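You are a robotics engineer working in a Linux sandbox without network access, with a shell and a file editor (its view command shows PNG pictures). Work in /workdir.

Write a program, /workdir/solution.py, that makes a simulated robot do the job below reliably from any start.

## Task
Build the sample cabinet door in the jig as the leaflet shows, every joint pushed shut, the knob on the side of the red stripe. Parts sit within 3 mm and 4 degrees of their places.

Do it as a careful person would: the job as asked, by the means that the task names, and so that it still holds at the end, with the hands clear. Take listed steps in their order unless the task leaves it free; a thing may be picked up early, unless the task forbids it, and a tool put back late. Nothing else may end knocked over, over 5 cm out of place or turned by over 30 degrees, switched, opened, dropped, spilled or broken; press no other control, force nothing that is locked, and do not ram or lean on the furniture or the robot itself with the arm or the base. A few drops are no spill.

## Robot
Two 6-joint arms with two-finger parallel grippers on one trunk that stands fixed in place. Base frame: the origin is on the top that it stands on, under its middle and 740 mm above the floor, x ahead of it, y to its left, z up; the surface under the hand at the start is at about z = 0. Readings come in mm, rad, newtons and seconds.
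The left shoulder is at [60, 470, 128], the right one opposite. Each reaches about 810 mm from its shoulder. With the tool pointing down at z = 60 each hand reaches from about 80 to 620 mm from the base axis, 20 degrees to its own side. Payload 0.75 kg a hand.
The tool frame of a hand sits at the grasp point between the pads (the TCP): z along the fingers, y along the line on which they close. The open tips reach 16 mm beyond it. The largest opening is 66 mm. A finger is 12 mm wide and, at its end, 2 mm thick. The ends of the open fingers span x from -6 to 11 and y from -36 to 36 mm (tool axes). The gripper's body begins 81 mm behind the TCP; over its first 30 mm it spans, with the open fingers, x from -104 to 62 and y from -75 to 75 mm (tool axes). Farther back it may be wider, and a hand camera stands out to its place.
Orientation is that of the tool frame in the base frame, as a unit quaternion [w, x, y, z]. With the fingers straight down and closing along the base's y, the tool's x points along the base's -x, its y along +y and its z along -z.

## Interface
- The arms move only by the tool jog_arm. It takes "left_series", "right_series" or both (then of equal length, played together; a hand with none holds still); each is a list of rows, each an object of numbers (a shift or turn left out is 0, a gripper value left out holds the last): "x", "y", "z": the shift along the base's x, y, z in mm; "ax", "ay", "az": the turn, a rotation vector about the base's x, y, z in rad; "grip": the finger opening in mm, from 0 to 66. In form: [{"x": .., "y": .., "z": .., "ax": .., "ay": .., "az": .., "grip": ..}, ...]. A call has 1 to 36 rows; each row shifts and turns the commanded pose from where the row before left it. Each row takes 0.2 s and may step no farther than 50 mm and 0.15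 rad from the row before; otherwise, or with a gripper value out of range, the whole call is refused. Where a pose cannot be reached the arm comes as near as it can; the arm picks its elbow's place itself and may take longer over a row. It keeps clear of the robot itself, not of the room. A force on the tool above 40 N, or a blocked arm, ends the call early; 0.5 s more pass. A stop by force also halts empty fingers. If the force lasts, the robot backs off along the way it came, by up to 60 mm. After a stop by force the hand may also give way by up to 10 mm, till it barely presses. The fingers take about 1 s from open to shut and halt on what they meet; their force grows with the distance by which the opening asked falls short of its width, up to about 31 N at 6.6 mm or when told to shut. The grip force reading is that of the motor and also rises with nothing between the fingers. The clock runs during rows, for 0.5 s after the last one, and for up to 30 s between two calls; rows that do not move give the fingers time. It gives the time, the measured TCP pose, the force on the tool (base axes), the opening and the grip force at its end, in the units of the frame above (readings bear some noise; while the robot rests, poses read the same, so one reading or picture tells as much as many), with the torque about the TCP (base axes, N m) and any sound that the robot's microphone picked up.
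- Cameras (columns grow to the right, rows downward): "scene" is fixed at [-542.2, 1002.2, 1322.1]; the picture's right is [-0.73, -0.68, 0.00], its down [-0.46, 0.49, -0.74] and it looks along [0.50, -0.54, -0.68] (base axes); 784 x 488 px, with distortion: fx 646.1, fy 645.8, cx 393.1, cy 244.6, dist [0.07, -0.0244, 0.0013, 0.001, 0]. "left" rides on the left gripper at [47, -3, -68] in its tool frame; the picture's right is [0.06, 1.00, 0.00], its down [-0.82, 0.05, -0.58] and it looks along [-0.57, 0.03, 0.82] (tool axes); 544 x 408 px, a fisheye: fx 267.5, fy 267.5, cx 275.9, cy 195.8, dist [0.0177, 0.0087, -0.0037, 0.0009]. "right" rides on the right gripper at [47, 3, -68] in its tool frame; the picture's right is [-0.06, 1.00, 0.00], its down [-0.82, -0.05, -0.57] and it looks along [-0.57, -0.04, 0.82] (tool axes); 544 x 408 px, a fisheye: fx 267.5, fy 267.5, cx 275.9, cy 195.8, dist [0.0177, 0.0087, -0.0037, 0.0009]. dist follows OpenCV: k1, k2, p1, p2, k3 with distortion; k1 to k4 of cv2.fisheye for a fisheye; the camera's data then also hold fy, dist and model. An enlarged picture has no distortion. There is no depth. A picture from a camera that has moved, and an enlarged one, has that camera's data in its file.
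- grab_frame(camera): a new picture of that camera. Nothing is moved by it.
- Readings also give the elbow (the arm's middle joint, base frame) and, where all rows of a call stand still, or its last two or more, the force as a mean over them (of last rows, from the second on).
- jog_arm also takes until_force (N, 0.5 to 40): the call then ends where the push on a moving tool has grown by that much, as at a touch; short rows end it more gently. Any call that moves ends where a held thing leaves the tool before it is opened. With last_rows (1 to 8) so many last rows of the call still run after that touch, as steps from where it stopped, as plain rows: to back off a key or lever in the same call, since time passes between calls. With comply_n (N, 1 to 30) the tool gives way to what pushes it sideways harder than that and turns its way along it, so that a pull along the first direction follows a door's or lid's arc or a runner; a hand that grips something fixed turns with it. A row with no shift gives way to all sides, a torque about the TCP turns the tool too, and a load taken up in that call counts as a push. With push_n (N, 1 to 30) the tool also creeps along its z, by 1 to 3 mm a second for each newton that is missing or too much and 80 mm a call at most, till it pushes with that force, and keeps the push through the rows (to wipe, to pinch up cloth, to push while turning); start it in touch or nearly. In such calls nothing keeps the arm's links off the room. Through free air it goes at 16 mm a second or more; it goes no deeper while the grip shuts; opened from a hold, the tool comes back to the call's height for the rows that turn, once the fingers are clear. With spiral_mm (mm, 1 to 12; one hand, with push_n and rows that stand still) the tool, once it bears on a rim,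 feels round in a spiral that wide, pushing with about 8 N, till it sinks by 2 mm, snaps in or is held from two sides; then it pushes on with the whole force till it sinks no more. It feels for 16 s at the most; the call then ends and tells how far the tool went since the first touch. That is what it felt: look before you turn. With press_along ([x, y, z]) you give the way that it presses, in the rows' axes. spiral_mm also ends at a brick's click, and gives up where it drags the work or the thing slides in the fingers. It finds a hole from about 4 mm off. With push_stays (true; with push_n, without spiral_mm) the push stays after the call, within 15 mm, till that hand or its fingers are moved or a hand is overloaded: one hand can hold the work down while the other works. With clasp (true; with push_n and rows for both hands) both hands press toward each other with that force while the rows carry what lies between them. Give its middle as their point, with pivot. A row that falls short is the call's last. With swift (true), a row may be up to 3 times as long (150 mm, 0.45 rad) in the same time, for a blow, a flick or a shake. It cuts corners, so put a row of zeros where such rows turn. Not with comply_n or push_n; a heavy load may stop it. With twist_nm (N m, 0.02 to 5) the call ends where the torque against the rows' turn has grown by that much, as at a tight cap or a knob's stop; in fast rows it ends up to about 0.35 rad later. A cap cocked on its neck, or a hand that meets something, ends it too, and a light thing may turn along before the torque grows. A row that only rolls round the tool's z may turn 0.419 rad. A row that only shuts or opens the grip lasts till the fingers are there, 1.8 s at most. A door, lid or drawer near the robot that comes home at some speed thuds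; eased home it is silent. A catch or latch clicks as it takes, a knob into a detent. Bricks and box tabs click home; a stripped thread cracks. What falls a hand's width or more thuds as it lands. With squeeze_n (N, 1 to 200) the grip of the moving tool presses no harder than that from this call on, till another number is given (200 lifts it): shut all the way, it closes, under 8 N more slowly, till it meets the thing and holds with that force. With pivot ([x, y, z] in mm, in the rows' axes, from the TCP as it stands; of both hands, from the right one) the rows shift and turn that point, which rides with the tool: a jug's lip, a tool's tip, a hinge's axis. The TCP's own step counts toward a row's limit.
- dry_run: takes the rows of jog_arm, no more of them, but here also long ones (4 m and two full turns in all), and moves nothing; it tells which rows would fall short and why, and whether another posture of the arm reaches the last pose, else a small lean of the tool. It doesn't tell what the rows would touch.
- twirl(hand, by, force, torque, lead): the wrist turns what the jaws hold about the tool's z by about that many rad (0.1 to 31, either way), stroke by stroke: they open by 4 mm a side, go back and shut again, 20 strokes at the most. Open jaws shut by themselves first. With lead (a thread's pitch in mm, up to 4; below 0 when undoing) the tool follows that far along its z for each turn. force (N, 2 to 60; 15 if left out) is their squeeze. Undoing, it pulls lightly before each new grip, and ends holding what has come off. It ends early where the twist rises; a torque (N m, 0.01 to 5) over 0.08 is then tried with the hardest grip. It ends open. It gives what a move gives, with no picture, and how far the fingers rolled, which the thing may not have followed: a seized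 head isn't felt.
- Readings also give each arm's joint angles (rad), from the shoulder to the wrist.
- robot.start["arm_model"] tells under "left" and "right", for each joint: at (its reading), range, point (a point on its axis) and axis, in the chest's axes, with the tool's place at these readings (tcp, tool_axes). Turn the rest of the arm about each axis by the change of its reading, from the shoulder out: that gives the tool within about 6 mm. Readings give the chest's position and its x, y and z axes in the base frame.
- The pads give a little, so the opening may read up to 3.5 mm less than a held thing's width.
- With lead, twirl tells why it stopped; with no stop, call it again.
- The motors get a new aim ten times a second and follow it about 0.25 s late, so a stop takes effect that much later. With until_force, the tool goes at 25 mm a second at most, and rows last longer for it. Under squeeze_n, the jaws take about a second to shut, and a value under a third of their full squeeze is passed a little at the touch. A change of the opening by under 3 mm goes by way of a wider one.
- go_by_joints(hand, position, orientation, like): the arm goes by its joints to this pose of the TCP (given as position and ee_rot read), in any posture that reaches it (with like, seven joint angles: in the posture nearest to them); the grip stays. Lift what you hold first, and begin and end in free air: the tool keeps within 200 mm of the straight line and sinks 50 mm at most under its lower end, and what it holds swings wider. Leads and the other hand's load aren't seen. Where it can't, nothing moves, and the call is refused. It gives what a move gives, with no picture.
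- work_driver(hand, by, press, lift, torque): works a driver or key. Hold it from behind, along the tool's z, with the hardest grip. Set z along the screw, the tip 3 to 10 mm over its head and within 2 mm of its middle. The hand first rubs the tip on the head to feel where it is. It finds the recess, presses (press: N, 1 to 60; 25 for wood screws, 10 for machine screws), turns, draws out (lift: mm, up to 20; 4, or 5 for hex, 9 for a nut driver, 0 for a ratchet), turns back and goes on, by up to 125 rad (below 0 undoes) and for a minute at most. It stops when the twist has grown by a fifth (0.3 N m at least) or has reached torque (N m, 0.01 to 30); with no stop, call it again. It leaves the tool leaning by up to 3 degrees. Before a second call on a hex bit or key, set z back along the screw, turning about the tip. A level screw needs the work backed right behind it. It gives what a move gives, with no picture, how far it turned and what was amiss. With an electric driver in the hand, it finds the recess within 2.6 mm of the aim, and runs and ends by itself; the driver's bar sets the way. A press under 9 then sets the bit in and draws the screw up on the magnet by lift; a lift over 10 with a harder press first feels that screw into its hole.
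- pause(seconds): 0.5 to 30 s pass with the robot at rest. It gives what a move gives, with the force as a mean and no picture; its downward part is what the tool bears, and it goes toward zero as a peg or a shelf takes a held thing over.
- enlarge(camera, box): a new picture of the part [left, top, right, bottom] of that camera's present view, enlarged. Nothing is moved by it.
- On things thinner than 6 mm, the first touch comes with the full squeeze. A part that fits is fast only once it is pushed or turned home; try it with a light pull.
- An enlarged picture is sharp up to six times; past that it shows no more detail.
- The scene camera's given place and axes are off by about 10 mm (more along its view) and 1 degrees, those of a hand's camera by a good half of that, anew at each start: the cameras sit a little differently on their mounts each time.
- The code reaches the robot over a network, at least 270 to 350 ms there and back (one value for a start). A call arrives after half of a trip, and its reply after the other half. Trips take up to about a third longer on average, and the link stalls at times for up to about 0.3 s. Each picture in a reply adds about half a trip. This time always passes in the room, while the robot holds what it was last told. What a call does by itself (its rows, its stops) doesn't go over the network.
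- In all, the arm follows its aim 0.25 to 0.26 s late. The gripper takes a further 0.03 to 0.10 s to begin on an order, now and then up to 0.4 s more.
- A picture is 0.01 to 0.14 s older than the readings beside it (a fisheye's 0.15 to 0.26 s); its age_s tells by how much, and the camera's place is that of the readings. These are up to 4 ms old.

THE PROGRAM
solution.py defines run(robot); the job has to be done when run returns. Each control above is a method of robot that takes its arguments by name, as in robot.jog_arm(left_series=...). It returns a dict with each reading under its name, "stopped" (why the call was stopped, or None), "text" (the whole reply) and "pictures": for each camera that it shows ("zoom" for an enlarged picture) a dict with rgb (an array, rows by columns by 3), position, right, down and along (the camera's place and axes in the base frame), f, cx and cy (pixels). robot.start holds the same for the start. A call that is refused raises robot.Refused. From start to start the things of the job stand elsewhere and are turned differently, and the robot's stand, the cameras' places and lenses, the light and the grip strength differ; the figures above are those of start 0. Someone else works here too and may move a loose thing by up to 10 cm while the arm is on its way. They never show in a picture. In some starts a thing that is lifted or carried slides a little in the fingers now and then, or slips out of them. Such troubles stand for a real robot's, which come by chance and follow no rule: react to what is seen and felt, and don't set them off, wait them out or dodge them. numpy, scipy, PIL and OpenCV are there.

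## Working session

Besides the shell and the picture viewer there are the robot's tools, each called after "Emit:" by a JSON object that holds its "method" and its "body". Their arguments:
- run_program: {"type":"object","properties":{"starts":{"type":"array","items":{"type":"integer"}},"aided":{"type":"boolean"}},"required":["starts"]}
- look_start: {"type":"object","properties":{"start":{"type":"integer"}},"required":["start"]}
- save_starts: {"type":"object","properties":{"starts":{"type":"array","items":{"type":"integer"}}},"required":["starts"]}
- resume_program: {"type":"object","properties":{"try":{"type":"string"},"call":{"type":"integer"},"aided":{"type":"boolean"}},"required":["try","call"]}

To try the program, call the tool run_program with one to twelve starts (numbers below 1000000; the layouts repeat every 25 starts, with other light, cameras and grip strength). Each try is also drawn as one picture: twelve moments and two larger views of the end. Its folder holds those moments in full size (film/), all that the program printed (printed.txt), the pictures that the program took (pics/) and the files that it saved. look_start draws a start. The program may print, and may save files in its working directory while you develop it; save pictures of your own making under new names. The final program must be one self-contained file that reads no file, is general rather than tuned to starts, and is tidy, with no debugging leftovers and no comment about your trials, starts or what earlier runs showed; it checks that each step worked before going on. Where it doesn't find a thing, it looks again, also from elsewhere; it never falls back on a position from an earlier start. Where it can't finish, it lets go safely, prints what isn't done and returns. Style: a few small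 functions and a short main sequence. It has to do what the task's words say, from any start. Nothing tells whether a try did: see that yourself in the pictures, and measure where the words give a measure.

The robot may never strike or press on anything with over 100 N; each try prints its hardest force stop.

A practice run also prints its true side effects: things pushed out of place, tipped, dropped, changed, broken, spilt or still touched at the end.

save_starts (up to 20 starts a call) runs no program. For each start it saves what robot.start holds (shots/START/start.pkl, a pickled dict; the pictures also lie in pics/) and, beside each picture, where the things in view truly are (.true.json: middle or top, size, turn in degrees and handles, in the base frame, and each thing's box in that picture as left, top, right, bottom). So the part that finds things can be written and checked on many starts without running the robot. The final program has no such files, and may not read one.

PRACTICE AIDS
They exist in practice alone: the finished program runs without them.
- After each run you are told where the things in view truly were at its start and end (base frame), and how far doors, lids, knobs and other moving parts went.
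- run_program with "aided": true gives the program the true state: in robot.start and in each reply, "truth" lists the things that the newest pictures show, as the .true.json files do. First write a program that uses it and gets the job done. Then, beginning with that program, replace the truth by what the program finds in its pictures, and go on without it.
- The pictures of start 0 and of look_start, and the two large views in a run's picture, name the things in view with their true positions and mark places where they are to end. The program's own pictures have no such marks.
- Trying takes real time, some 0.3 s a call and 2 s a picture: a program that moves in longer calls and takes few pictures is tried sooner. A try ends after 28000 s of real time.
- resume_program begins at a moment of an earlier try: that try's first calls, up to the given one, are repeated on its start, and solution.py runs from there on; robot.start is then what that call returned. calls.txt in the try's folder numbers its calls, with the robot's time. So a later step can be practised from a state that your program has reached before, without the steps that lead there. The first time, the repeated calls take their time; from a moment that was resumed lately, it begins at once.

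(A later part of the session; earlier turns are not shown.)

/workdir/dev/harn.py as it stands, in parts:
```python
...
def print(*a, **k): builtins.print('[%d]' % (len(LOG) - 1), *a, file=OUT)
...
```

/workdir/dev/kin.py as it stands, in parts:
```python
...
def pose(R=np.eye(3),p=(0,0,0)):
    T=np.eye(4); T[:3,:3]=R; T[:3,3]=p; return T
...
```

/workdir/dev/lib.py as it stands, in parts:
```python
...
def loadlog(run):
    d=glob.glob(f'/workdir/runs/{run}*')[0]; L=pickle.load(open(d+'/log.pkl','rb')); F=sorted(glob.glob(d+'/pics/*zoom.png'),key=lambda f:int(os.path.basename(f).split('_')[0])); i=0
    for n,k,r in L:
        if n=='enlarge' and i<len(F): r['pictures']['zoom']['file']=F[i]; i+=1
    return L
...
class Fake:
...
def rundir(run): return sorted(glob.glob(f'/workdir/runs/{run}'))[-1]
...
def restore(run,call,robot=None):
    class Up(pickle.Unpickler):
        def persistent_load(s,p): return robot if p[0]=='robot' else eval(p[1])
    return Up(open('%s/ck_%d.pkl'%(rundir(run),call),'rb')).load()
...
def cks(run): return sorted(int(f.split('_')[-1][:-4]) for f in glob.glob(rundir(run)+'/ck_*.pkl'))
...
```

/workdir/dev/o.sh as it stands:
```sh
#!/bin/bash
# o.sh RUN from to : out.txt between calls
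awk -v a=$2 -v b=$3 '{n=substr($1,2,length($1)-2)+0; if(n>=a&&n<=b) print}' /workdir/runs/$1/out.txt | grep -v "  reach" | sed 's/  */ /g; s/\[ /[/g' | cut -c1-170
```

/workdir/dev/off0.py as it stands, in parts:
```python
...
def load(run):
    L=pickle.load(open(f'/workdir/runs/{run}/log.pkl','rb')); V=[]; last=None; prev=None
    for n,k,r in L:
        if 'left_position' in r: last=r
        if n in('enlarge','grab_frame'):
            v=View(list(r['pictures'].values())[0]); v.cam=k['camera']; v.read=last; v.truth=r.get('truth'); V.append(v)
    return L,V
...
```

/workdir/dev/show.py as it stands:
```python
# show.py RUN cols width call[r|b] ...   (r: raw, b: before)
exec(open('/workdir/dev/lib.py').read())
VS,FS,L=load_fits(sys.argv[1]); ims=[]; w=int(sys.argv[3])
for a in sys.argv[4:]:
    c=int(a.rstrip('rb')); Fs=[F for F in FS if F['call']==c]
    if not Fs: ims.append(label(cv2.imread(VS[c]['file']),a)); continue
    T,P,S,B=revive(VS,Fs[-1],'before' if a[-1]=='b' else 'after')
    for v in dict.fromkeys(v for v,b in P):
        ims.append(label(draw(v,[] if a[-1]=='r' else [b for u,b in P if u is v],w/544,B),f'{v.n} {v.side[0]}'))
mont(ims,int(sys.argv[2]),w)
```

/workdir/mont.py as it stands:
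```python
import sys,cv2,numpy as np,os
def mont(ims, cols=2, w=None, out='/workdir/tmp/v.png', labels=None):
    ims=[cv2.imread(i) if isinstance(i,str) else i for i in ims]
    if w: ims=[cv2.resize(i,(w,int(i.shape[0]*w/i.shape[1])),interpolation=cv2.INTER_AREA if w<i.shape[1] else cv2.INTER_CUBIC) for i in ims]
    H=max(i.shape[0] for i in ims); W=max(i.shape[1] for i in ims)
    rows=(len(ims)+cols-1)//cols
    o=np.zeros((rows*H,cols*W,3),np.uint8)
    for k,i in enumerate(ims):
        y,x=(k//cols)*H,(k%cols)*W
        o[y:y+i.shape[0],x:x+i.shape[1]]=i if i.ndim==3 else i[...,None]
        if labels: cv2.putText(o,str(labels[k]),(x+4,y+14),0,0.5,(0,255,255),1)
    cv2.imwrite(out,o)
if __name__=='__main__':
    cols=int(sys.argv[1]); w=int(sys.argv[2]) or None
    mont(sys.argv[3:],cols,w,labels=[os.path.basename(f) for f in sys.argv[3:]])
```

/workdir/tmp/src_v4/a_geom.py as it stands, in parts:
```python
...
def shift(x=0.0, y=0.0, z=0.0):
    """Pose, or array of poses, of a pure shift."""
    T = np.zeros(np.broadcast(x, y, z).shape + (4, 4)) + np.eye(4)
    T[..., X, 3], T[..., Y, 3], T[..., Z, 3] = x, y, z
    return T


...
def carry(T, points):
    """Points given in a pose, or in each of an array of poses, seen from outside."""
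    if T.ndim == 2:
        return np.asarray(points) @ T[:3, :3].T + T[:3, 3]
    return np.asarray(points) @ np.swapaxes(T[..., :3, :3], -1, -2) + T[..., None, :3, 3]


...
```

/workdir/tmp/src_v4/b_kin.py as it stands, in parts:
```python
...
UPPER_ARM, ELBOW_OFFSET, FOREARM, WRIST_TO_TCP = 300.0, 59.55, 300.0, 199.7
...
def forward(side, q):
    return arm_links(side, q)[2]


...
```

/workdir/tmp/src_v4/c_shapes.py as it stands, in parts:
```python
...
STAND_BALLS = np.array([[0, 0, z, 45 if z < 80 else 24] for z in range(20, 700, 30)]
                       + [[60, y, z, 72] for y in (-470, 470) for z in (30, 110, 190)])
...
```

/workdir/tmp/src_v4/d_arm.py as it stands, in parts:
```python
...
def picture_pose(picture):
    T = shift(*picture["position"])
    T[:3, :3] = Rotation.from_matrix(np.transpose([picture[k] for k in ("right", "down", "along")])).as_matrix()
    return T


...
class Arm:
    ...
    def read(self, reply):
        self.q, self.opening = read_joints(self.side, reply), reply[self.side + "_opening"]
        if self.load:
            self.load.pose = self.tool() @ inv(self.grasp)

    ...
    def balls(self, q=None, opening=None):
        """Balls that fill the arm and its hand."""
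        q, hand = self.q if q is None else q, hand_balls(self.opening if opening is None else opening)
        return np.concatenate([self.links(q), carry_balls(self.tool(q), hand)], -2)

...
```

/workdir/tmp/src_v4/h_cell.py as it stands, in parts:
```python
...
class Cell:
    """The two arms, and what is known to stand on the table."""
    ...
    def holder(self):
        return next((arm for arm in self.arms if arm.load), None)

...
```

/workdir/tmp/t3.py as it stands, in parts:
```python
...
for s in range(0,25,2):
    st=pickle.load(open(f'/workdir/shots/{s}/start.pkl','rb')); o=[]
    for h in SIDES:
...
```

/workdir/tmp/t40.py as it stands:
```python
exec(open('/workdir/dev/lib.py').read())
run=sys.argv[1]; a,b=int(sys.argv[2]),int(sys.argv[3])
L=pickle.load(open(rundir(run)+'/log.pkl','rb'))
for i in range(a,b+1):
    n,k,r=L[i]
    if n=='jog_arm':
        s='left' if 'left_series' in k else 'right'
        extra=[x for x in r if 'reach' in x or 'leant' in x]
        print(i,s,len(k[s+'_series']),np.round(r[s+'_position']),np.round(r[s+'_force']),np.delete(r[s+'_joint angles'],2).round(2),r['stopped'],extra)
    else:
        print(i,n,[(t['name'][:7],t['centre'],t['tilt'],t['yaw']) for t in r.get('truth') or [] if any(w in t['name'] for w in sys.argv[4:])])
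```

View /workdir/tmp/v.png

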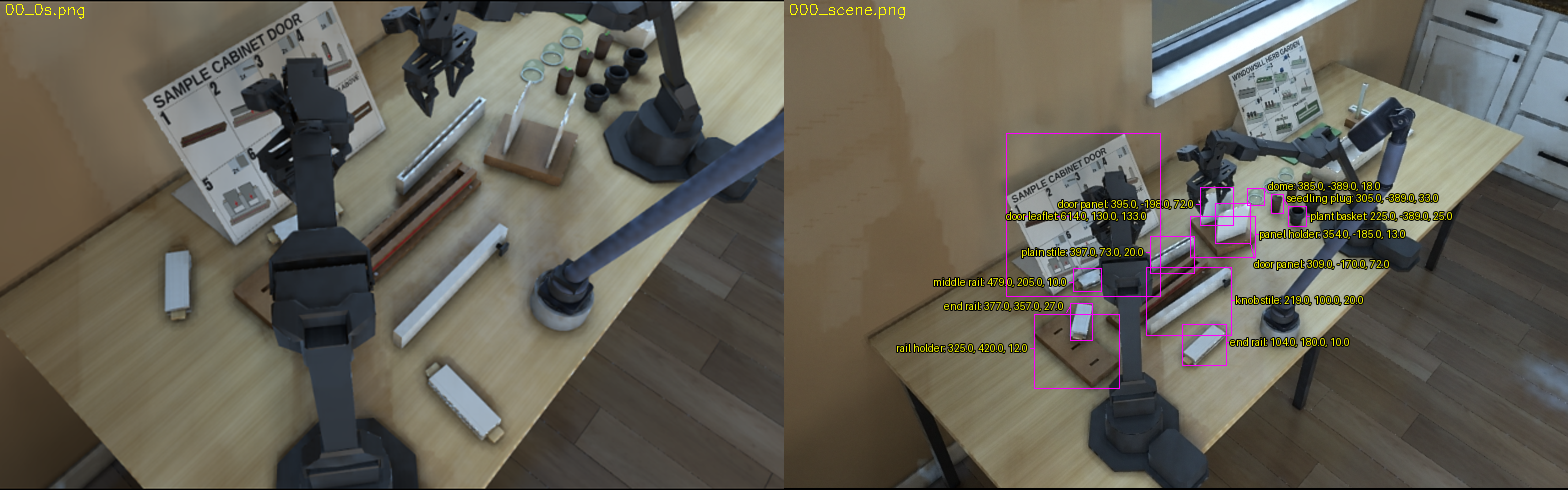

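```bash
cd /workdir && cat > tmp/t43.py <<'E'
exec(open('/workdir/dev/lib.py').read())
def note(*a): pass
for run,calls in (('019_start115',(66,)),('019_start117',(577,)),('019_start119',(134,188))):
    L=pickle.load(open(rundir(run)+'/log.pkl','rb'))
    for i in calls:
        n,k,r=L[i]; s='left' if 'left_series' in k else 'right'
        cell=Cell(Fake(L)); arm=[a for a in cell.arms if a.side==s][0]; arm.read(r)
        B=arm.balls(); d=norm(B[:,None,:3]-STAND_BALLS[:,:3],axis=2)-B[:,None,3]-STAND_BALLS[:,3]; d=d[3:]; j=np.unravel_index(d.argmin(),d.shape)
        print(run,i,'gap',d.min().round(),B[3+j[0]].round(),j[0]+3,STAND_BALLS[j[1]], r['left hand out of reach, approached as far as the arm can' if s=='left' else 'right hand out of reach, approached as far as the arm can'][:60])
        T=forward(s,arm.q); print('   wrist',(T@shift(z=-WRIST_TO_TCP))[:3,3].round(),'elbow',r[s+'_elbow'],'tcp',T[:3,3].round())
E
python tmp/t43.py; dev/o.sh 019_start115 0 66 | tail -22; dev/o.sh 019_start119 83 134 | tail -8;  dev/o.sh 019_start117 555 577
```

```text
019_start115 66 gap 81.0 [ -74. -101.  545.   21.] 35 [  0   0 530  24] row 17 (row 17: the arm would meet the robot's body; short b
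   wrist [-140. -194.  610.] elbow [-7.9, -376.0, 412.3] tcp [-112.  -41.  485.]
019_start117 577 gap 69.0 [-68.  65. 548.   2.] 20 [  0   0 560  24] row 13 (row 13: the arm would meet the robot's body; short b
   wrist [-230.  190.  478.] elbow [-20.9, 394.9, 412.0] tcp [-99.  51. 536.]
019_start119 134 gap 44.0 [-85. -56. 434.  34.] 37 [  0   0 440  24] row 16 (row 16: the arm would meet the robot's body; short b
   wrist [-125. -134.  512.] elbow [10.1, -385.1, 417.3] tcp [ -53. -120.  326.]
019_start119 188 gap 57.0 [-42. -85. 253.  14.] 28 [  0   0 260  24] row 6 (row 6: the arm would meet the robot's body; short by 
   wrist [-192.  -76.  338.] elbow [-28.4, -326.9, 383.1] tcp [-55. -89. 193.]
[47] search jig 0.65 [313. 30. 1.]
[47] search stile 0.71 [162. 98. 21.]
[47] search stile 0.72 [391. -162. 21.]
[47] search rail 0.72 [460. 170. 10.]
[47] search rail 0.67 [532. 412. 9.]
[47] search rail 0.65 [18. 256. 9.]
[47] search rail holder 0.69 [329. 321. -1.]
[47] search panel holder 0.66 [248. -279. 1.]
[49] side stile 0.73
[51] side stile 0.71
[53] side stile 0.71
[55] side stile 0.69
[55] stiles [[[0.02, 0.53, 0.01, 0.01], [0.01, 0.01, 0.33, 0.33]], [[0.0, 0.01, 0.19, 0.0], [0.66, 0.66, 0.33, 0.33]]]
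[57] side rail 0.64
[60] side rail 0.71
[60] rail [0.06 0.76]
[62] side rail 0.66
[64] side rail 0.68
[64] rail [1.12 0.56]
[66] EVENT ['right hand out of reach, approached as far as the arm can']
[66] Trouble: right hand out of reach, approached as far as the arm can.
[126] search rail 0.71 [281. 405. 9.]
[126] search panel 0.65 [432. -396. 73.]
[126] search panel 0.64 [345. -417. 73.]
[128] side stile 0.74
[130] side stile 0.74
[132] side stile 0.71
[134] EVENT ['right hand out of reach, approached as far as the arm can']
[134] Trouble: right hand out of reach, approached as far as the arm can.
[572] grip right 6 5.1 [0.7 -0.45 -0.6 0. 0. 0. ] [0. 0. 0.] [-0.26 0. -0.97]
[574] fit pick panel 0.41 0.6 [0.1 0. -1. -0. 0. 0.1]
[577] EVENT ['left hand out of reach, approached as far as the arm can']
[577] Trouble: left hand out of reach, approached as far as the arm can.
```

```bash
cd /workdir && cat > tmp/t44.py <<'E'
exec(open('/workdir/dev/lib.py').read())
ims=[]
for s in (0,7,13):
    st=pickle.load(open(f'shots/{s}/start.pkl','rb')); p=st['pictures']['scene']; T=picture_pose(p)
    im=cv2.resize(np.ascontiguousarray(p['rgb'][:,:,::-1]),None,fx=3,fy=3,interpolation=cv2.INTER_CUBIC)
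    def px(P):
        l=carry(inv(T),np.array(P,float)); u,_=cv2.projectPoints(l,np.zeros(3),np.zeros(3),np.array([[p['f'],0,p['cx']],[0,p.get('fy',p['f']),p['cy']],[0,0,1]]),np.array(p['dist'],float)); return (u[:,0]*3+1).astype(int)
    for x,c in ((0,(0,255,0)),(-100,(0,255,255))):
        for z,u in zip(range(0,900,100),px([[x,0,z] for z in range(0,900,100)])): cv2.circle(im,u,3,c,-1); cv2.putText(im,str(z),u+[5,0],0,.4,c)
    for u in px([[x,y,0] for x in (-100,-50,0) for y in range(-400,700,100)]): cv2.circle(im,u,2,(0,0,255),-1)
    ims.append(im[100:1464,900:2264])
mont(ims,3,560)
E
python tmp/t44.py
```

```text
(no output)
```

View /workdir/tmp/v.png

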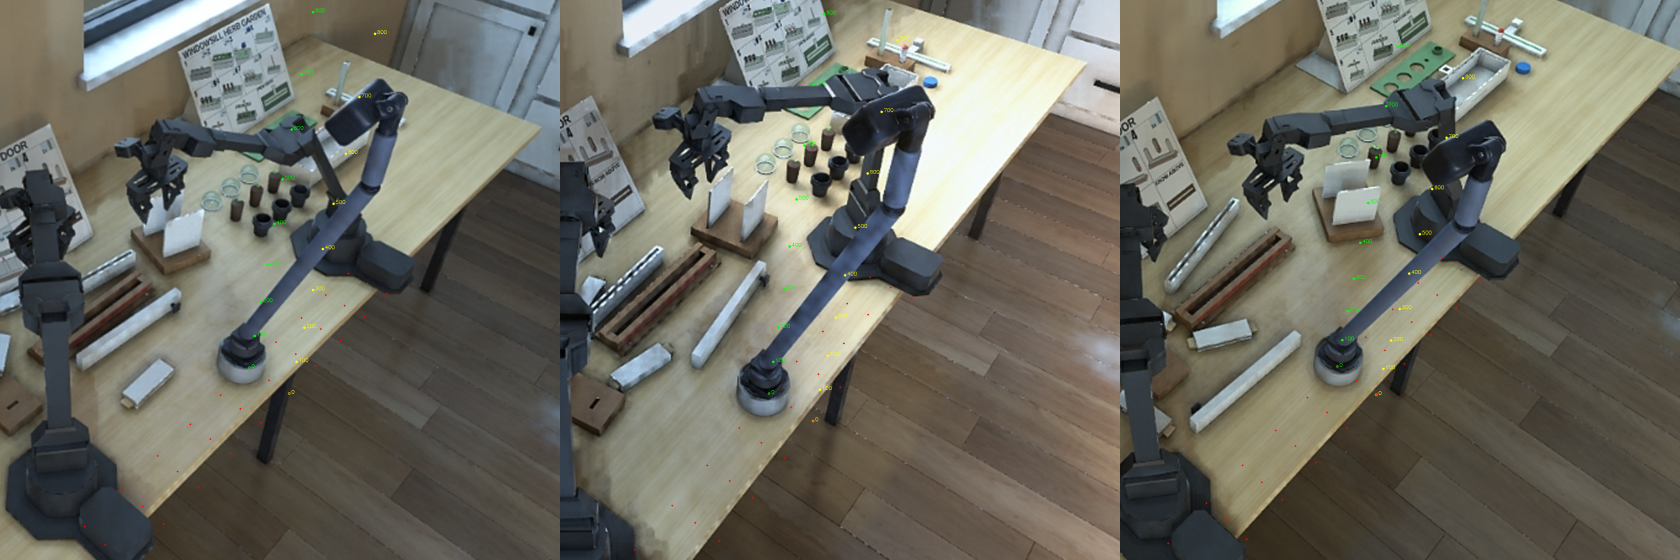

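```bash
cd /workdir && dev/o.sh 019_start112 125 224 | grep -v -E "stands|search|side"; python tmp/t40.py 019_start112 200 219 "end rail" | cut -c1-170; python dev/show.py 019_start112 4 400 215 215b 219 221
```

```text
[126] fit measure plain stile 0.74 0.73 [-0.2 -0.4 -0.6 -0. -0.1 -0.1]
[126] door [0.53]
[126] CK advance 126
[128] fit sight end rail 0.74 0.73 [0.4 1. 0.9 0.4 0.2 -0.3]
[130] fit sight end rail 0.03 0.07 [-0.4 -0.3 -0.1 0.1 0.1 0. ]
[130] fit sight end rail 0.2 0.12 [-8.7 4.9 0.6 0.3 2.5 0. ]
[130] Trouble: the end rail is not where it was.
[176] stiles [[[0.54, 0.01, 0.01, 0.02], [0.01, 0.01, 0.33, 0.33]]]
[181] rail [0.98 0.82]
[186] rail [0.58 0.33]
[191] rail [0.34 1.24]
[191] CK advance 191
[194] fit sight end rail 0.67 0.66 [0.1 -1.4 1. -1.3 -0.7 0.8]
[198] fit sight end rail 0.66 0.65 [-0.7 0.1 0.3 0.3 0.4 0.4]
[207] grip left 24 23.5 [-0.67 0.05 -2.66 0.01 -0. -0.01] [0. 0. 70.] [0. 0.97 -0.26]
[209] fit pick end rail 0.55 0.51 [0.3 1.1 0.4 0.6 0.9 0.4]
[209] CK advance 209
[209] costs 1004.6 2.7
[212] fit find_in_hand end rail 0.59 0.45 [-0.1 -2.5 1.3 0.1 0.2 2.3]
[215] fit sight end rail 0.42 0.3 [4. -2.4 1.3 0.1 1.4 0.6]
[215] Trouble: the end rail is not where it was.
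[219] fit find_in_hand end rail 0.44 0.41 [0.1 -1.2 0.5 0.2 -0. 0.2]
[219] fit find_in_hand end rail 0.42 0.21 [0.1 16.8 0.3 0. 0.1 -0.5]
[219] fit find_in_hand end rail 0.43 0.21 [0.3 16.8 0.2 -0. 0.1 -0.4]
[221] fit find_in_hand end rail 0.45 0.4 [0.3 -1.3 0.2 0.3 -0. 0.3]
[221] fit find_in_hand end rail 0.41 0.21 [-0.4 16.7 -0.1 0.1 0.2 -0.2]
[221] fit find_in_hand end rail 0.39 0.35 [-0.3 16.6 56.7 -0.1 -0. -0.2]
[224] fit find_in_hand end rail 0.34 0.32 [-0.1 0.1 0.8 0.1 0.3 -0.5]
[224] fit find_in_hand end rail 0.37 0.33 [0.3 -6.6 -2.7 -7.5 -0.2 -0.3]
[224] fit find_in_hand end rail 0.37 0.33 [0.1 -6.2 -3.7 -7.3 -0.3 -0.6]
[224] Trouble: the end rail is not to be seen in the hand.
200 left 3 [413. 698.  34.] [-11.  -8.   0.] [-0.7   0.36  1.77  0.33  1.02  0.73] None []
201 left 3 [415. 696.  32.] [3. 3. 6.] [-0.7   0.37  1.78  0.34  1.02  0.73] None []
202 left 3 [414. 695.  27.] [2. 3. 5.] [-0.7   0.37  1.79  0.34  1.    0.72] None []
203 left 3 [414. 695.  24.] [3. 2. 5.] [-0.7   0.38  1.79  0.34  1.    0.72] None []
204 left 3 [414. 694.  21.] [2. 3. 5.] [-0.7   0.38  1.79  0.34  0.98  0.72] None []
205 left 3 [415. 694.  18.] [ 2.  5. 11.] [-0.7   0.39  1.8   0.35  0.98  0.72] None []
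206 left 2 [415. 694.  18.] [-3. -0. -1.] [-0.7   0.39  1.8   0.35  0.98  0.72] None []
207 left 2 [415. 693.  19.] [-3. -3.  0.] [-0.69  0.39  1.8   0.34  0.98  0.73] None []
208 left 20 [418. 694. 191.] [2. 4. 0.] [-0.69  0.19  1.47  0.28  1.46  0.9 ] None []
209 enlarge [('end rai', [534.0, 415.0, 10.0], 90, -139.0), ('end rai', [426.0, 612.0, 180.0], 89, -177.0)]
210 left 34 [359.   8. 318.] [-4.  6. -8.] [0.91 0.21 1.19 0.29 1.01 2.55] None []
211 right 21 [ 205. -128.  384.] [-0.  7.  4.] [ 1.7  -0.21  1.73 -1.23  1.46  0.14] None []
212 enlarge [('end rai', [534.0, 415.0, 10.0], 90, -139.0), ('end rai', [372.0, -55.0, 340.0], 117, -175.0)]
213 right 20 [ 309. -181.  412.] [ -9.  -7. -14.] [ 0.73 -0.15  1.22  0.24  1.52  0.3 ] None []
214 right 19 [ 354. -188.  406.] [3. 1. 2.] [ 0.37 -0.25  1.65  1.04  1.15  0.13] None []
215 enlarge [('end rai', [534.0, 415.0, 10.0], 90, -139.0), ('end rai', [372.0, -55.0, 341.0], 117, -175.0)]
216 left 2 [359.   9. 320.] [ 4. -5.  3.] [0.91 0.21 1.19 0.29 1.02 2.55] None []
217 right 2 [ 354. -188.  406.] [ 2. -1. -1.] [ 0.37 -0.25  1.65  1.03  1.15  0.13] None []
218 right 33 [ 208. -130.  397.] [-1.  4.  1.] [ 1.66 -0.24  1.67 -1.13  1.42  0.41] None []
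219 enlarge [('end rai', [534.0, 415.0, 10.0], 90, -139.0), ('end rai', [372.0, -55.0, 342.0], 117, -175.0)]
```

View /workdir/tmp/v.png

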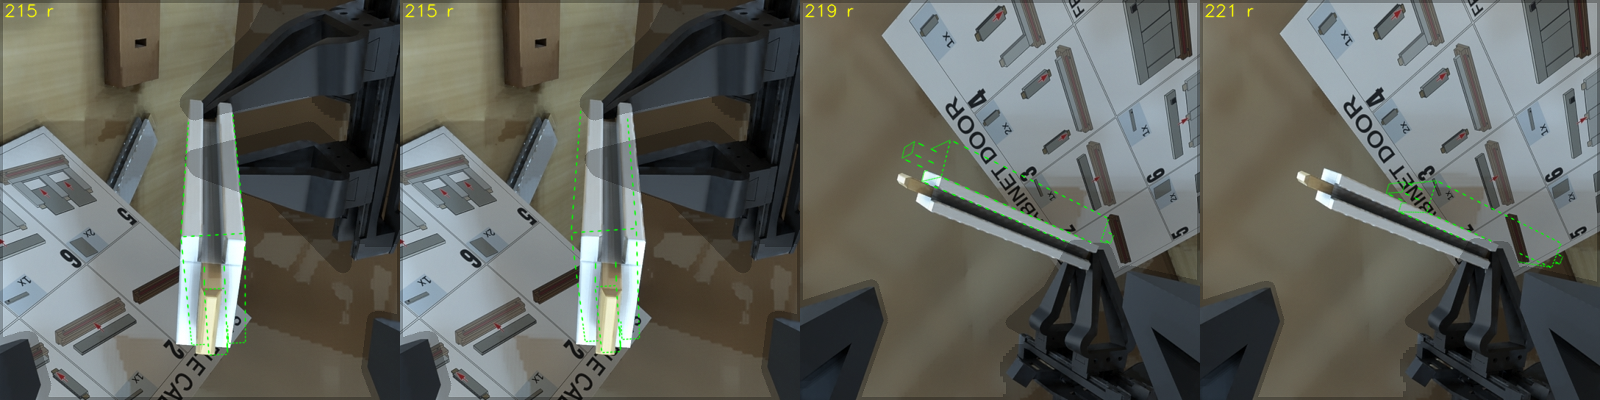

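```bash
cd /workdir && for d in runs/016* runs/017* runs/019*; do echo -n "${d: -3}: "; grep -E "^\[[0-9]+\] rail " $d/out.txt | head -3 | sed 's/\[[0-9]*\] rail //' | tr '\n' ' '; echo; done | paste - - ; dev/o.sh 019_start112 176 191 | tr '\n' ' '; dev/o.sh 019_start120 205 224; python dev/show.py 019_start112 4 400 183 186 188 191; cp tmp/v.png tmp/v1.png; python dev/show.py 019_start120 4 400 215 217 219; cp tmp/v.png tmp/v2.png; python mont.py 1 1600 tmp/v1.png tmp/v2.png
```

```text
100: 	101: 
102: 	103: 
104: 	105: 
106: 	107: 
108: 	109: 
110: 	111: 
105: [0.09 0.68] [0.68 0.14] [0.94 1.21] 	106: [0.06 0.58] [0.12 0.63] [0.86 0.33] 
109: [1.03 0.1 ] [1.7  1.01] [1.25 0.16] 	111: [0.29 0.86] [0.03 1.  ] [0.05 0.65] 
112: [0.97 0.79] [0.65 0.07] [0.56 0.27] 	113: [0.75 0.11] [0.41 0.15] [0.7  0.72] 
114: [0.09 1.03] [0.6  0.93] [1.   0.13] 	115: [0.06 0.76] [1.12 0.56] [0.06 0.76] 
116: [0.84 0.33] [0.81 0.11] [0.52 0.09] 	117: [0.76 0.46] [0.98 0.14] [0.25 1.43] 
118: [1.08 0.11] [0.55 0.24] [0.74 1.05] 	119: [0.79 0.04] [0.06 1.23] [0.53 1.18] 
120: [0.07 0.73] [0.47 0.7 ] [0.75 0.26] 	121: [0.12 0.97] [0.13 0.44] [0.48 1.  ] 
122: [0.54 0.11] [1.02 1.  ] [0.1  1.44] 	123: [0.05 0.54] [0.76 0.74] [0.06 0.52] 
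[176] side stile 0.74 [176] stiles [[[0.54, 0.01, 0.01, 0.02], [0.01, 0.01, 0.33, 0.33]]] [179] side rail 0.63 [181] side rail 0.62 [181] rail [0.98 0.82] [184] side rail 0.47 [186] side rail 0.4 [186] rail [0.58 0.33] [188] side rail 0.44 [191] side rail 0.42 [191] rail [0.34 1.24] [191] CK advance 191 [210] grip left 40 40.0 [0.45 -0.18 0.33 0. 0. 0. ] [0. 0. 0.] [-0. -0.97 -0.26]
[212] fit pick end rail 0.63 0.54 [0.3 -0.1 0.2 0.6 -0.2 0.3]
[212] CK advance 212
[212] costs 1004.6 2.4
[215] fit find_in_hand end rail 0.5 0.46 [-0. 1.6 -0.6 -0.8 0.3 0.9]
[215] fit find_in_hand end rail 0.51 0.47 [-0. 1.4 -0.5 -0.8 0.1 0.9]
[215] fit find_in_hand end rail 0.51 0.48 [-0.1 1.2 -0.5 -0.8 0.2 0.9]
[217] fit find_in_hand end rail 0.5 0.44 [0. 1.7 -0.5 -0.8 0.2 0.8]
[217] fit find_in_hand end rail 0.51 0.45 [-0.2 1.6 -0.7 -0.9 0.4 0.8]
[217] fit find_in_hand end rail 0.51 0.45 [0.1 1.3 -0.3 -0.8 0.1 1. ]
[219] fit find_in_hand end rail 0.49 0.43 [-0.1 1.7 -0.2 -0.7 -0. 0.7]
[219] fit find_in_hand end rail 0.5 0.47 [-0.3 1.4 -0.3 -0.7 0.1 0.9]
[219] fit find_in_hand end rail 0.51 0.47 [0.6 1.3 -0.5 -0.8 0.1 1.1]
[219] Trouble: the end rail is not to be seen in the hand.
[223] fit find_in_hand end rail 0.62 0.63 [-0.1 -0.1 -0.2 -0.8 0.2 2. ]
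[223] CK advance 223
[223] costs 1004.5 2.4Traceback (most recent call last):
  File "/workdir/dev/show.py", line 6, in <module>
    if not Fs: ims.append(label(cv2.imread(VS[c]['file']),a)); continue
                                           ~~^^^
KeyError: 183
```

View /workdir/tmp/v.png

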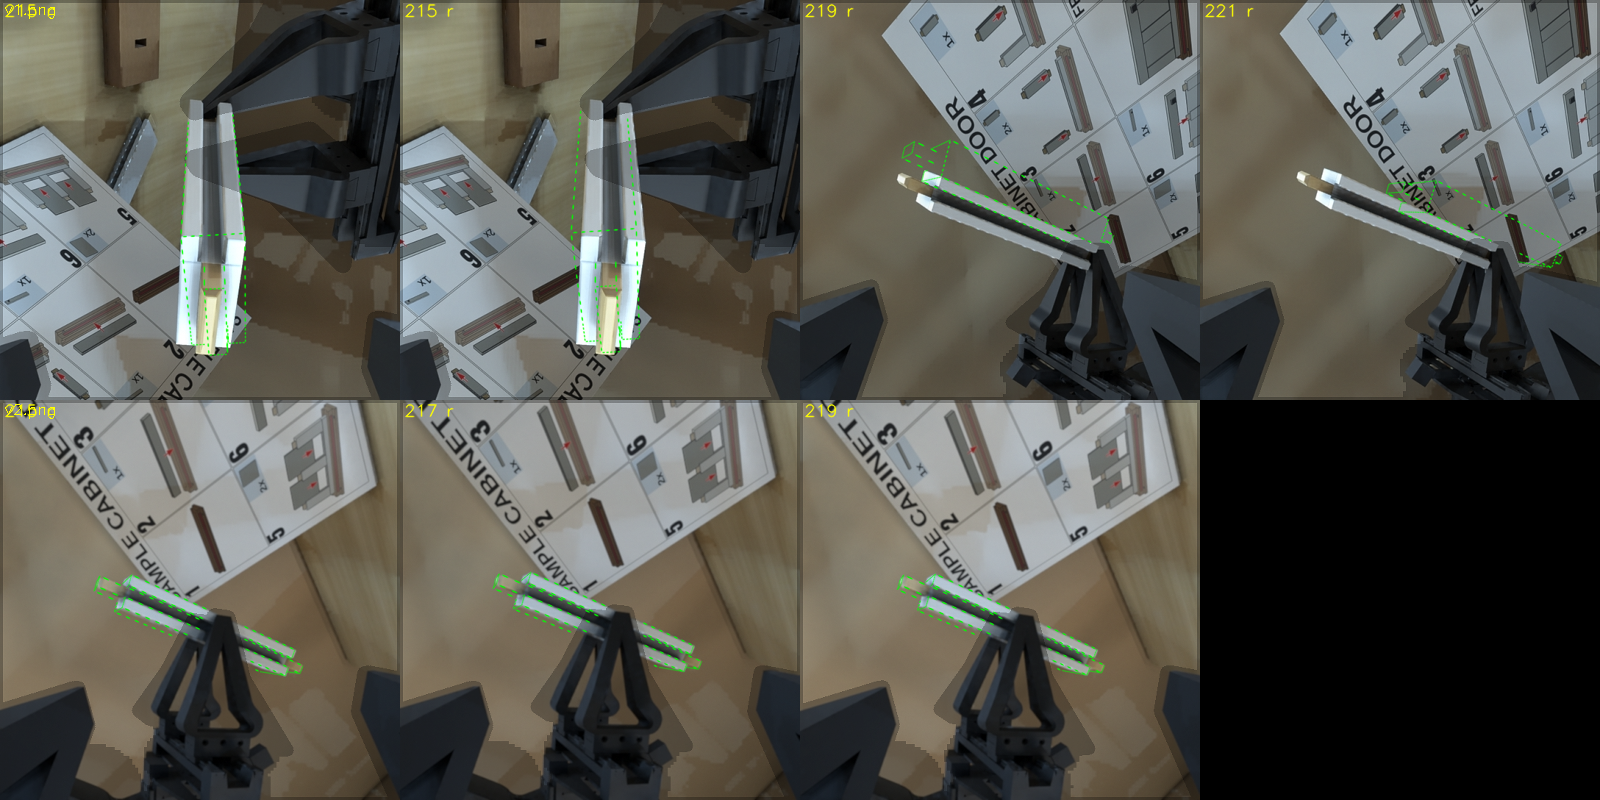

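```bash
cd /workdir && dev/o.sh 019_start112 170 176 | grep search; python tmp/t40.py 019_start112 184 184 "rail" | cut -c1-270; python dev/show.py 019_start112 4 400 184 186 188 191 184r 186r 188r 191r
```

```text
[172] search stile 0.71 [127. 165. 20.]
[172] search rail 0.72 [264. 627. 9.]
[172] search rail 0.67 [527. 417. 7.]
[172] search rail 0.65 [416. 611. 9.]
[172] search panel 0.68 [269. -125. 69.]
[172] search panel 0.68 [179. -125. 70.]
184 enlarge [('end rai', [534.0, 415.0, 10.0], 90, -139.0), ('end rai', [423.0, 611.0, 10.0], 90, -176.0), ('middle ', [272.0, 628.0, 10.0], 90, -6.0), ('rail ho', [325.0, 420.0, 12.0], 0, -90.0)]
```

View /workdir/tmp/v.png

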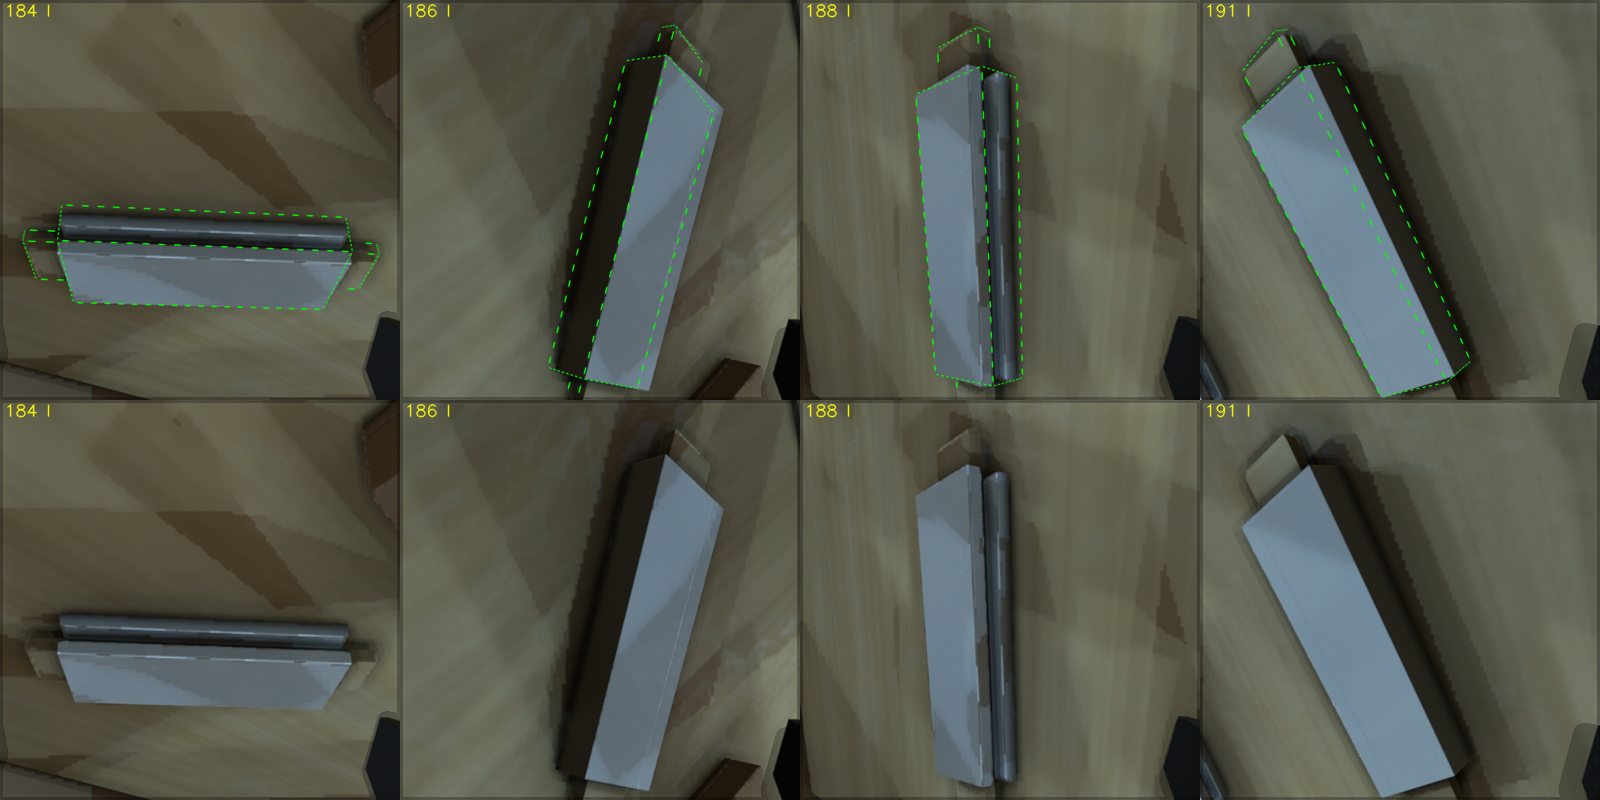

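```bash
cd /workdir && cat > tmp/t45.py <<'E'
exec(open('/workdir/dev/lib.py').read())
for run in sorted(os.listdir('runs')):
    if run[:3] not in('017','019') : continue
    out=[]; seen=set()
    for c in cks(run):
        cell=restore(run,c)[0]
        for p in cell.loose:
            if cell.holder() and cell.holder().load is p: continue
            t=np.degrees(np.arccos(abs(p.pose[Z,:3]).max())); key=(p.name,*p.pose[:3,3].round(-1))
            if t>1.5 and key not in seen: seen.add(key); out.append('%d %s %s %.0f'%(c,p.name[:5],p.pose[:3,3].round().astype(int).tolist(),t))
    if out: print(run,' | '.join(out))
E
python tmp/t45.py; dev/o.sh 019_start113 500 650 | grep -v -E "side|rail \[|search" | cut -c1-130
```

```text
017_start106 183 middl [412, 279, 12] 2
017_start111 68 end r [517, 261, 13] 6 | 350 panel [293, -335, 71] 2
019_start112 69 end r [527, 418, 8] 8 | 191 end r [416, 611, 9] 10 | 191 panel [269, -125, 69] 2 | 191 panel [179, -125, 70] 2
019_start116 133 end r [409, 145, 9] 2 | 133 panel [497, -280, 72] 2 | 133 panel [408, -279, 70] 2
019_start120 66 end r [383, 52, 14] 9
019_start121 135 middl [91, 323, 8] 3 | 199 end r [111, 155, 10] 2 | 199 end r [485, 520, 9] 2
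019_start123 340 panel [345, -350, 71] 2
[503] costs 1.5 5.7
[504] CK panel 504
[512] fit measure panel 0.69 0.69 [0.3 4. 0.1 0.5 -1. -0.2]
[512] door [0.6 0.63 0.71 0.67 0.44 0.66]
[524] fit measure panel 0.71 0.68 [0.3 -0.5 0.4 0.1 -0.1 0.1]
[524] door [0.52 0.63 0.67 0.6 0.41 0.59]
[566] lowered [-0.7 0.9 0.3 -0.2 -0.3 0.2] [1. 0. 11.]
[568] pressed [-0.2 0.5 0.3 0.1 -0.3 0.1] [-3. 1. -1.]
[579] fit measure panel 0.58 0.59 [0.1 -0.6 0.3 -0.5 -0.1 -0.4]
[579] door [0.6 0.65 0.67 0.69 0.15 0.67]
[579] Trouble: the panel has left its place.
[618] stands plain stile 0.62 0.61 3.9
[618] stands end rail 0.64 0.6 1.5
[618] stands end rail 0.64 0.64 1.3
[618] stands middle rail 0.64 0.53 0.9
[618] stands panel 0.59 0.59 2.7
[618] stands panel 0.51 0.49 1.7
[618] stands knob stile 0.33 0.29 6.2
[622] stiles [[[0.57, 0.0, 0.0, 0.01], [0.01, 0.01, 0.33, 0.33]]]
[622] CK advance 622
[624] fit sight knob stile 0.75 0.72 [-0.5 -0.2 -0.4 -0.9 -0.2 -0.1]
[626] fit sight knob stile 0.74 0.68 [-0.3 0.1 -0. -0.2 -0.2 0.1]
[637] grip left 19 18.4 [0.11 0.4 -0.98 -0. 0. 0. ] [0. 0. 10.] [0.5 0. -0.87]
[639] fit pick knob stile 0.71 0.6 [0. 1.6 -0.5 -0.2 -0.1 -0.1]
[639] CK advance 639
[639] costs 1.3 6.1
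[641] CK knob stile 641
[649] fit measure knob stile 0.68 0.66 [-3.9 4. -1.3 -0.5 0.3 0.1]
[649] door [0.52 0.57 0.64 0.6 0.66 0.53 0.18]
[649] Trouble: the panel has left its place./workdir/tmp/t45.py:9: RuntimeWarning: invalid value encountered in arccos
  t=np.degrees(np.arccos(abs(p.pose[Z,:3]).max())); key=(p.name,*p.pose[:3,3].round(-1))
```

```bash
cd /workdir && python dev/show.py 019_start113 5 330 579 649 649r; dev/o.sh 019_start113 1090 1484 | grep -v -E "side|rail \[|stands|CK|costs" | cut -c1-130 | head -60
```

```text
[1106] search stile 0.77 [415. -106. 20.]
[1106] search panel 0.52 [309. -87. 106.]
[1110] stiles [[[0.53, 0.03, 0.01, 0.0], [0.01, 0.01, 0.33, 0.33]]]
[1113] fit sight panel 0.48 0.51 [-0.2 -0.3 0.2 0. 0.7 -0.9]
[1113] fit sight panel 0.68 0.65 [-2. -7. 8.2 0.3 -2.2 -0.1]
[1115] fit sight panel 0.5 0.5 [-1.4 -1.5 -0.6 0. 0.2 0.1]
[1115] fit sight panel 0.62 0.6 [-1.5 -4. -0.7 2.3 0.2 -0.3]
[1129] Trouble: the panel slipped out of the fingers.
[1171] search stile 0.76 [415. -106. 20.]
[1171] search panel 0.44 [298. -77. 114.]
[1175] search panel 0.54 [301. -78. 106.]
[1179] stiles [[[0.53, 0.04, 0.01, 0.0], [0.01, 0.01, 0.33, 0.33]]]
[1183] fit sight panel 0.61 0.56 [0.4 -3.2 1.1 1.7 -0.1 0.1]
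[1185] fit sight panel 0.56 0.54 [-0.3 -2.2 0.2 1.6 -0.5 -0.2]
[1199] Trouble: the panel slipped out of the fingers.
[1241] search stile 0.77 [416. -106. 20.]
[1241] search panel 0.51 [301. -78. 105.]
[1245] stiles [[[0.54, 0.04, 0.01, 0.0], [0.01, 0.01, 0.33, 0.33]]]
[1248] fit sight panel 0.64 0.61 [0.8 -3.2 1.6 2. -0.4 0.2]
[1251] fit sight panel 0.5 0.49 [1.2 -0.3 0.7 0. 0.5 0.4]
[1251] fit sight panel 0.63 0.61 [2.5 -1.2 -3.3 2.9 -0. -0. ]
[1265] Trouble: the panel slipped out of the fingers.
[1307] search stile 0.76 [416. -106. 20.]
[1307] search panel 0.43 [295. -76. 97.]
[1311] search panel 0.44 [298. -74. 107.]
[1315] search panel 0.69 [280. -385. 71.]
[1319] stiles [[[0.59, 0.05, 0.01, 0.0], [0.01, 0.01, 0.33, 0.33]]]
[1323] fit sight panel 0.72 0.73 [-0.5 -0.1 -1.1 -0.7 -0. -0.1]
[1325] fit sight panel 0.71 0.72 [-0.1 0.1 0.1 0. 0.1 0. ]
[1338] grip right 6 5.3 [0.43 -0.24 -0.52 -0. 0.01 -0. ] [0. 0. 48.] [-0.26 0. -0.97]
[1340] fit pick panel 0.73 0.75 [0.2 0.7 0.5 -0.3 -0.1 -0.2]
[1350] fit measure panel 0.7 0.62 [1.2 -0.9 2.1 0. 0.2 -0.2]
[1350] door [0.66 0.65 0.63 0.66 0.64 0.63]
[1358] fit measure panel 0.74 0.71 [0.3 -0.7 -0.4 -0.1 0.1 -0.1]
[1358] door [0.58 0.65 0.64 0.67 0.61 0.62]
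[1401] lowered [-0.1 -0.2 -0.6 0. 0.4 -0.4] [5. 5. 17.]
[1403] pressed [-0.6 -1.8 -0.2 -0.4 0.6 -0.5] [-3. -5. -8.]
[1414] fit measure panel 0.61 0.61 [-0.5 -0.2 -0.5 0. 0.1 -0.5]
[1414] door [0.55 0.63 0.69 0.68 0.58 0.59]
[1416] fit sight knob stile 0.77 0.72 [-0.2 0. -0.5 0.9 -0.1 0. ]
[1419] fit sight knob stile 0.73 0.69 [0.2 0. 1.7 1.2 -0.5 -0.1]
[1431] grip right 19 18.6 [0.71 0.93 -2.33 -0. 0. 0. ] [0. 0. 10.] [-0.26 0. -0.97]
[1433] fit pick knob stile 0.66 0.69 [-0.1 -0.3 -1.2 0.8 0.6 0.3]
[1445] fit measure knob stile 0.72 0.68 [1. -2. -2. 0.4 0.5 0.4]
[1445] door [0.53 0.57 0.67 0.59 0.55 0.61 0.44]
[1455] fit measure knob stile 0.72 0.68 [-0.8 -0.2 -0.4 -0.5 0. -0.1]
[1455] door [0.57 0.63 0.62 0.63 0.55 0.57 0.62]
[1466] lowered [0.2 -1.3 0.8 0.5 0.6 0.1] [10. 18. 9.]
[1468] pressed [0.1 -1.4 0.7 0.7 1.2 0. ] [4. 7. 1.]
[1480] fit measure knob stile 0.66 0.65 [0.4 0.4 -0.6 -0.2 0. 0. ]
[1480] door [0.58 0.62 0.62 0.66 0.6 0. 0. ]
[1484] The door is built.
[1484] END sim 3903.9 cpu 203 MB 390 pics 403
```

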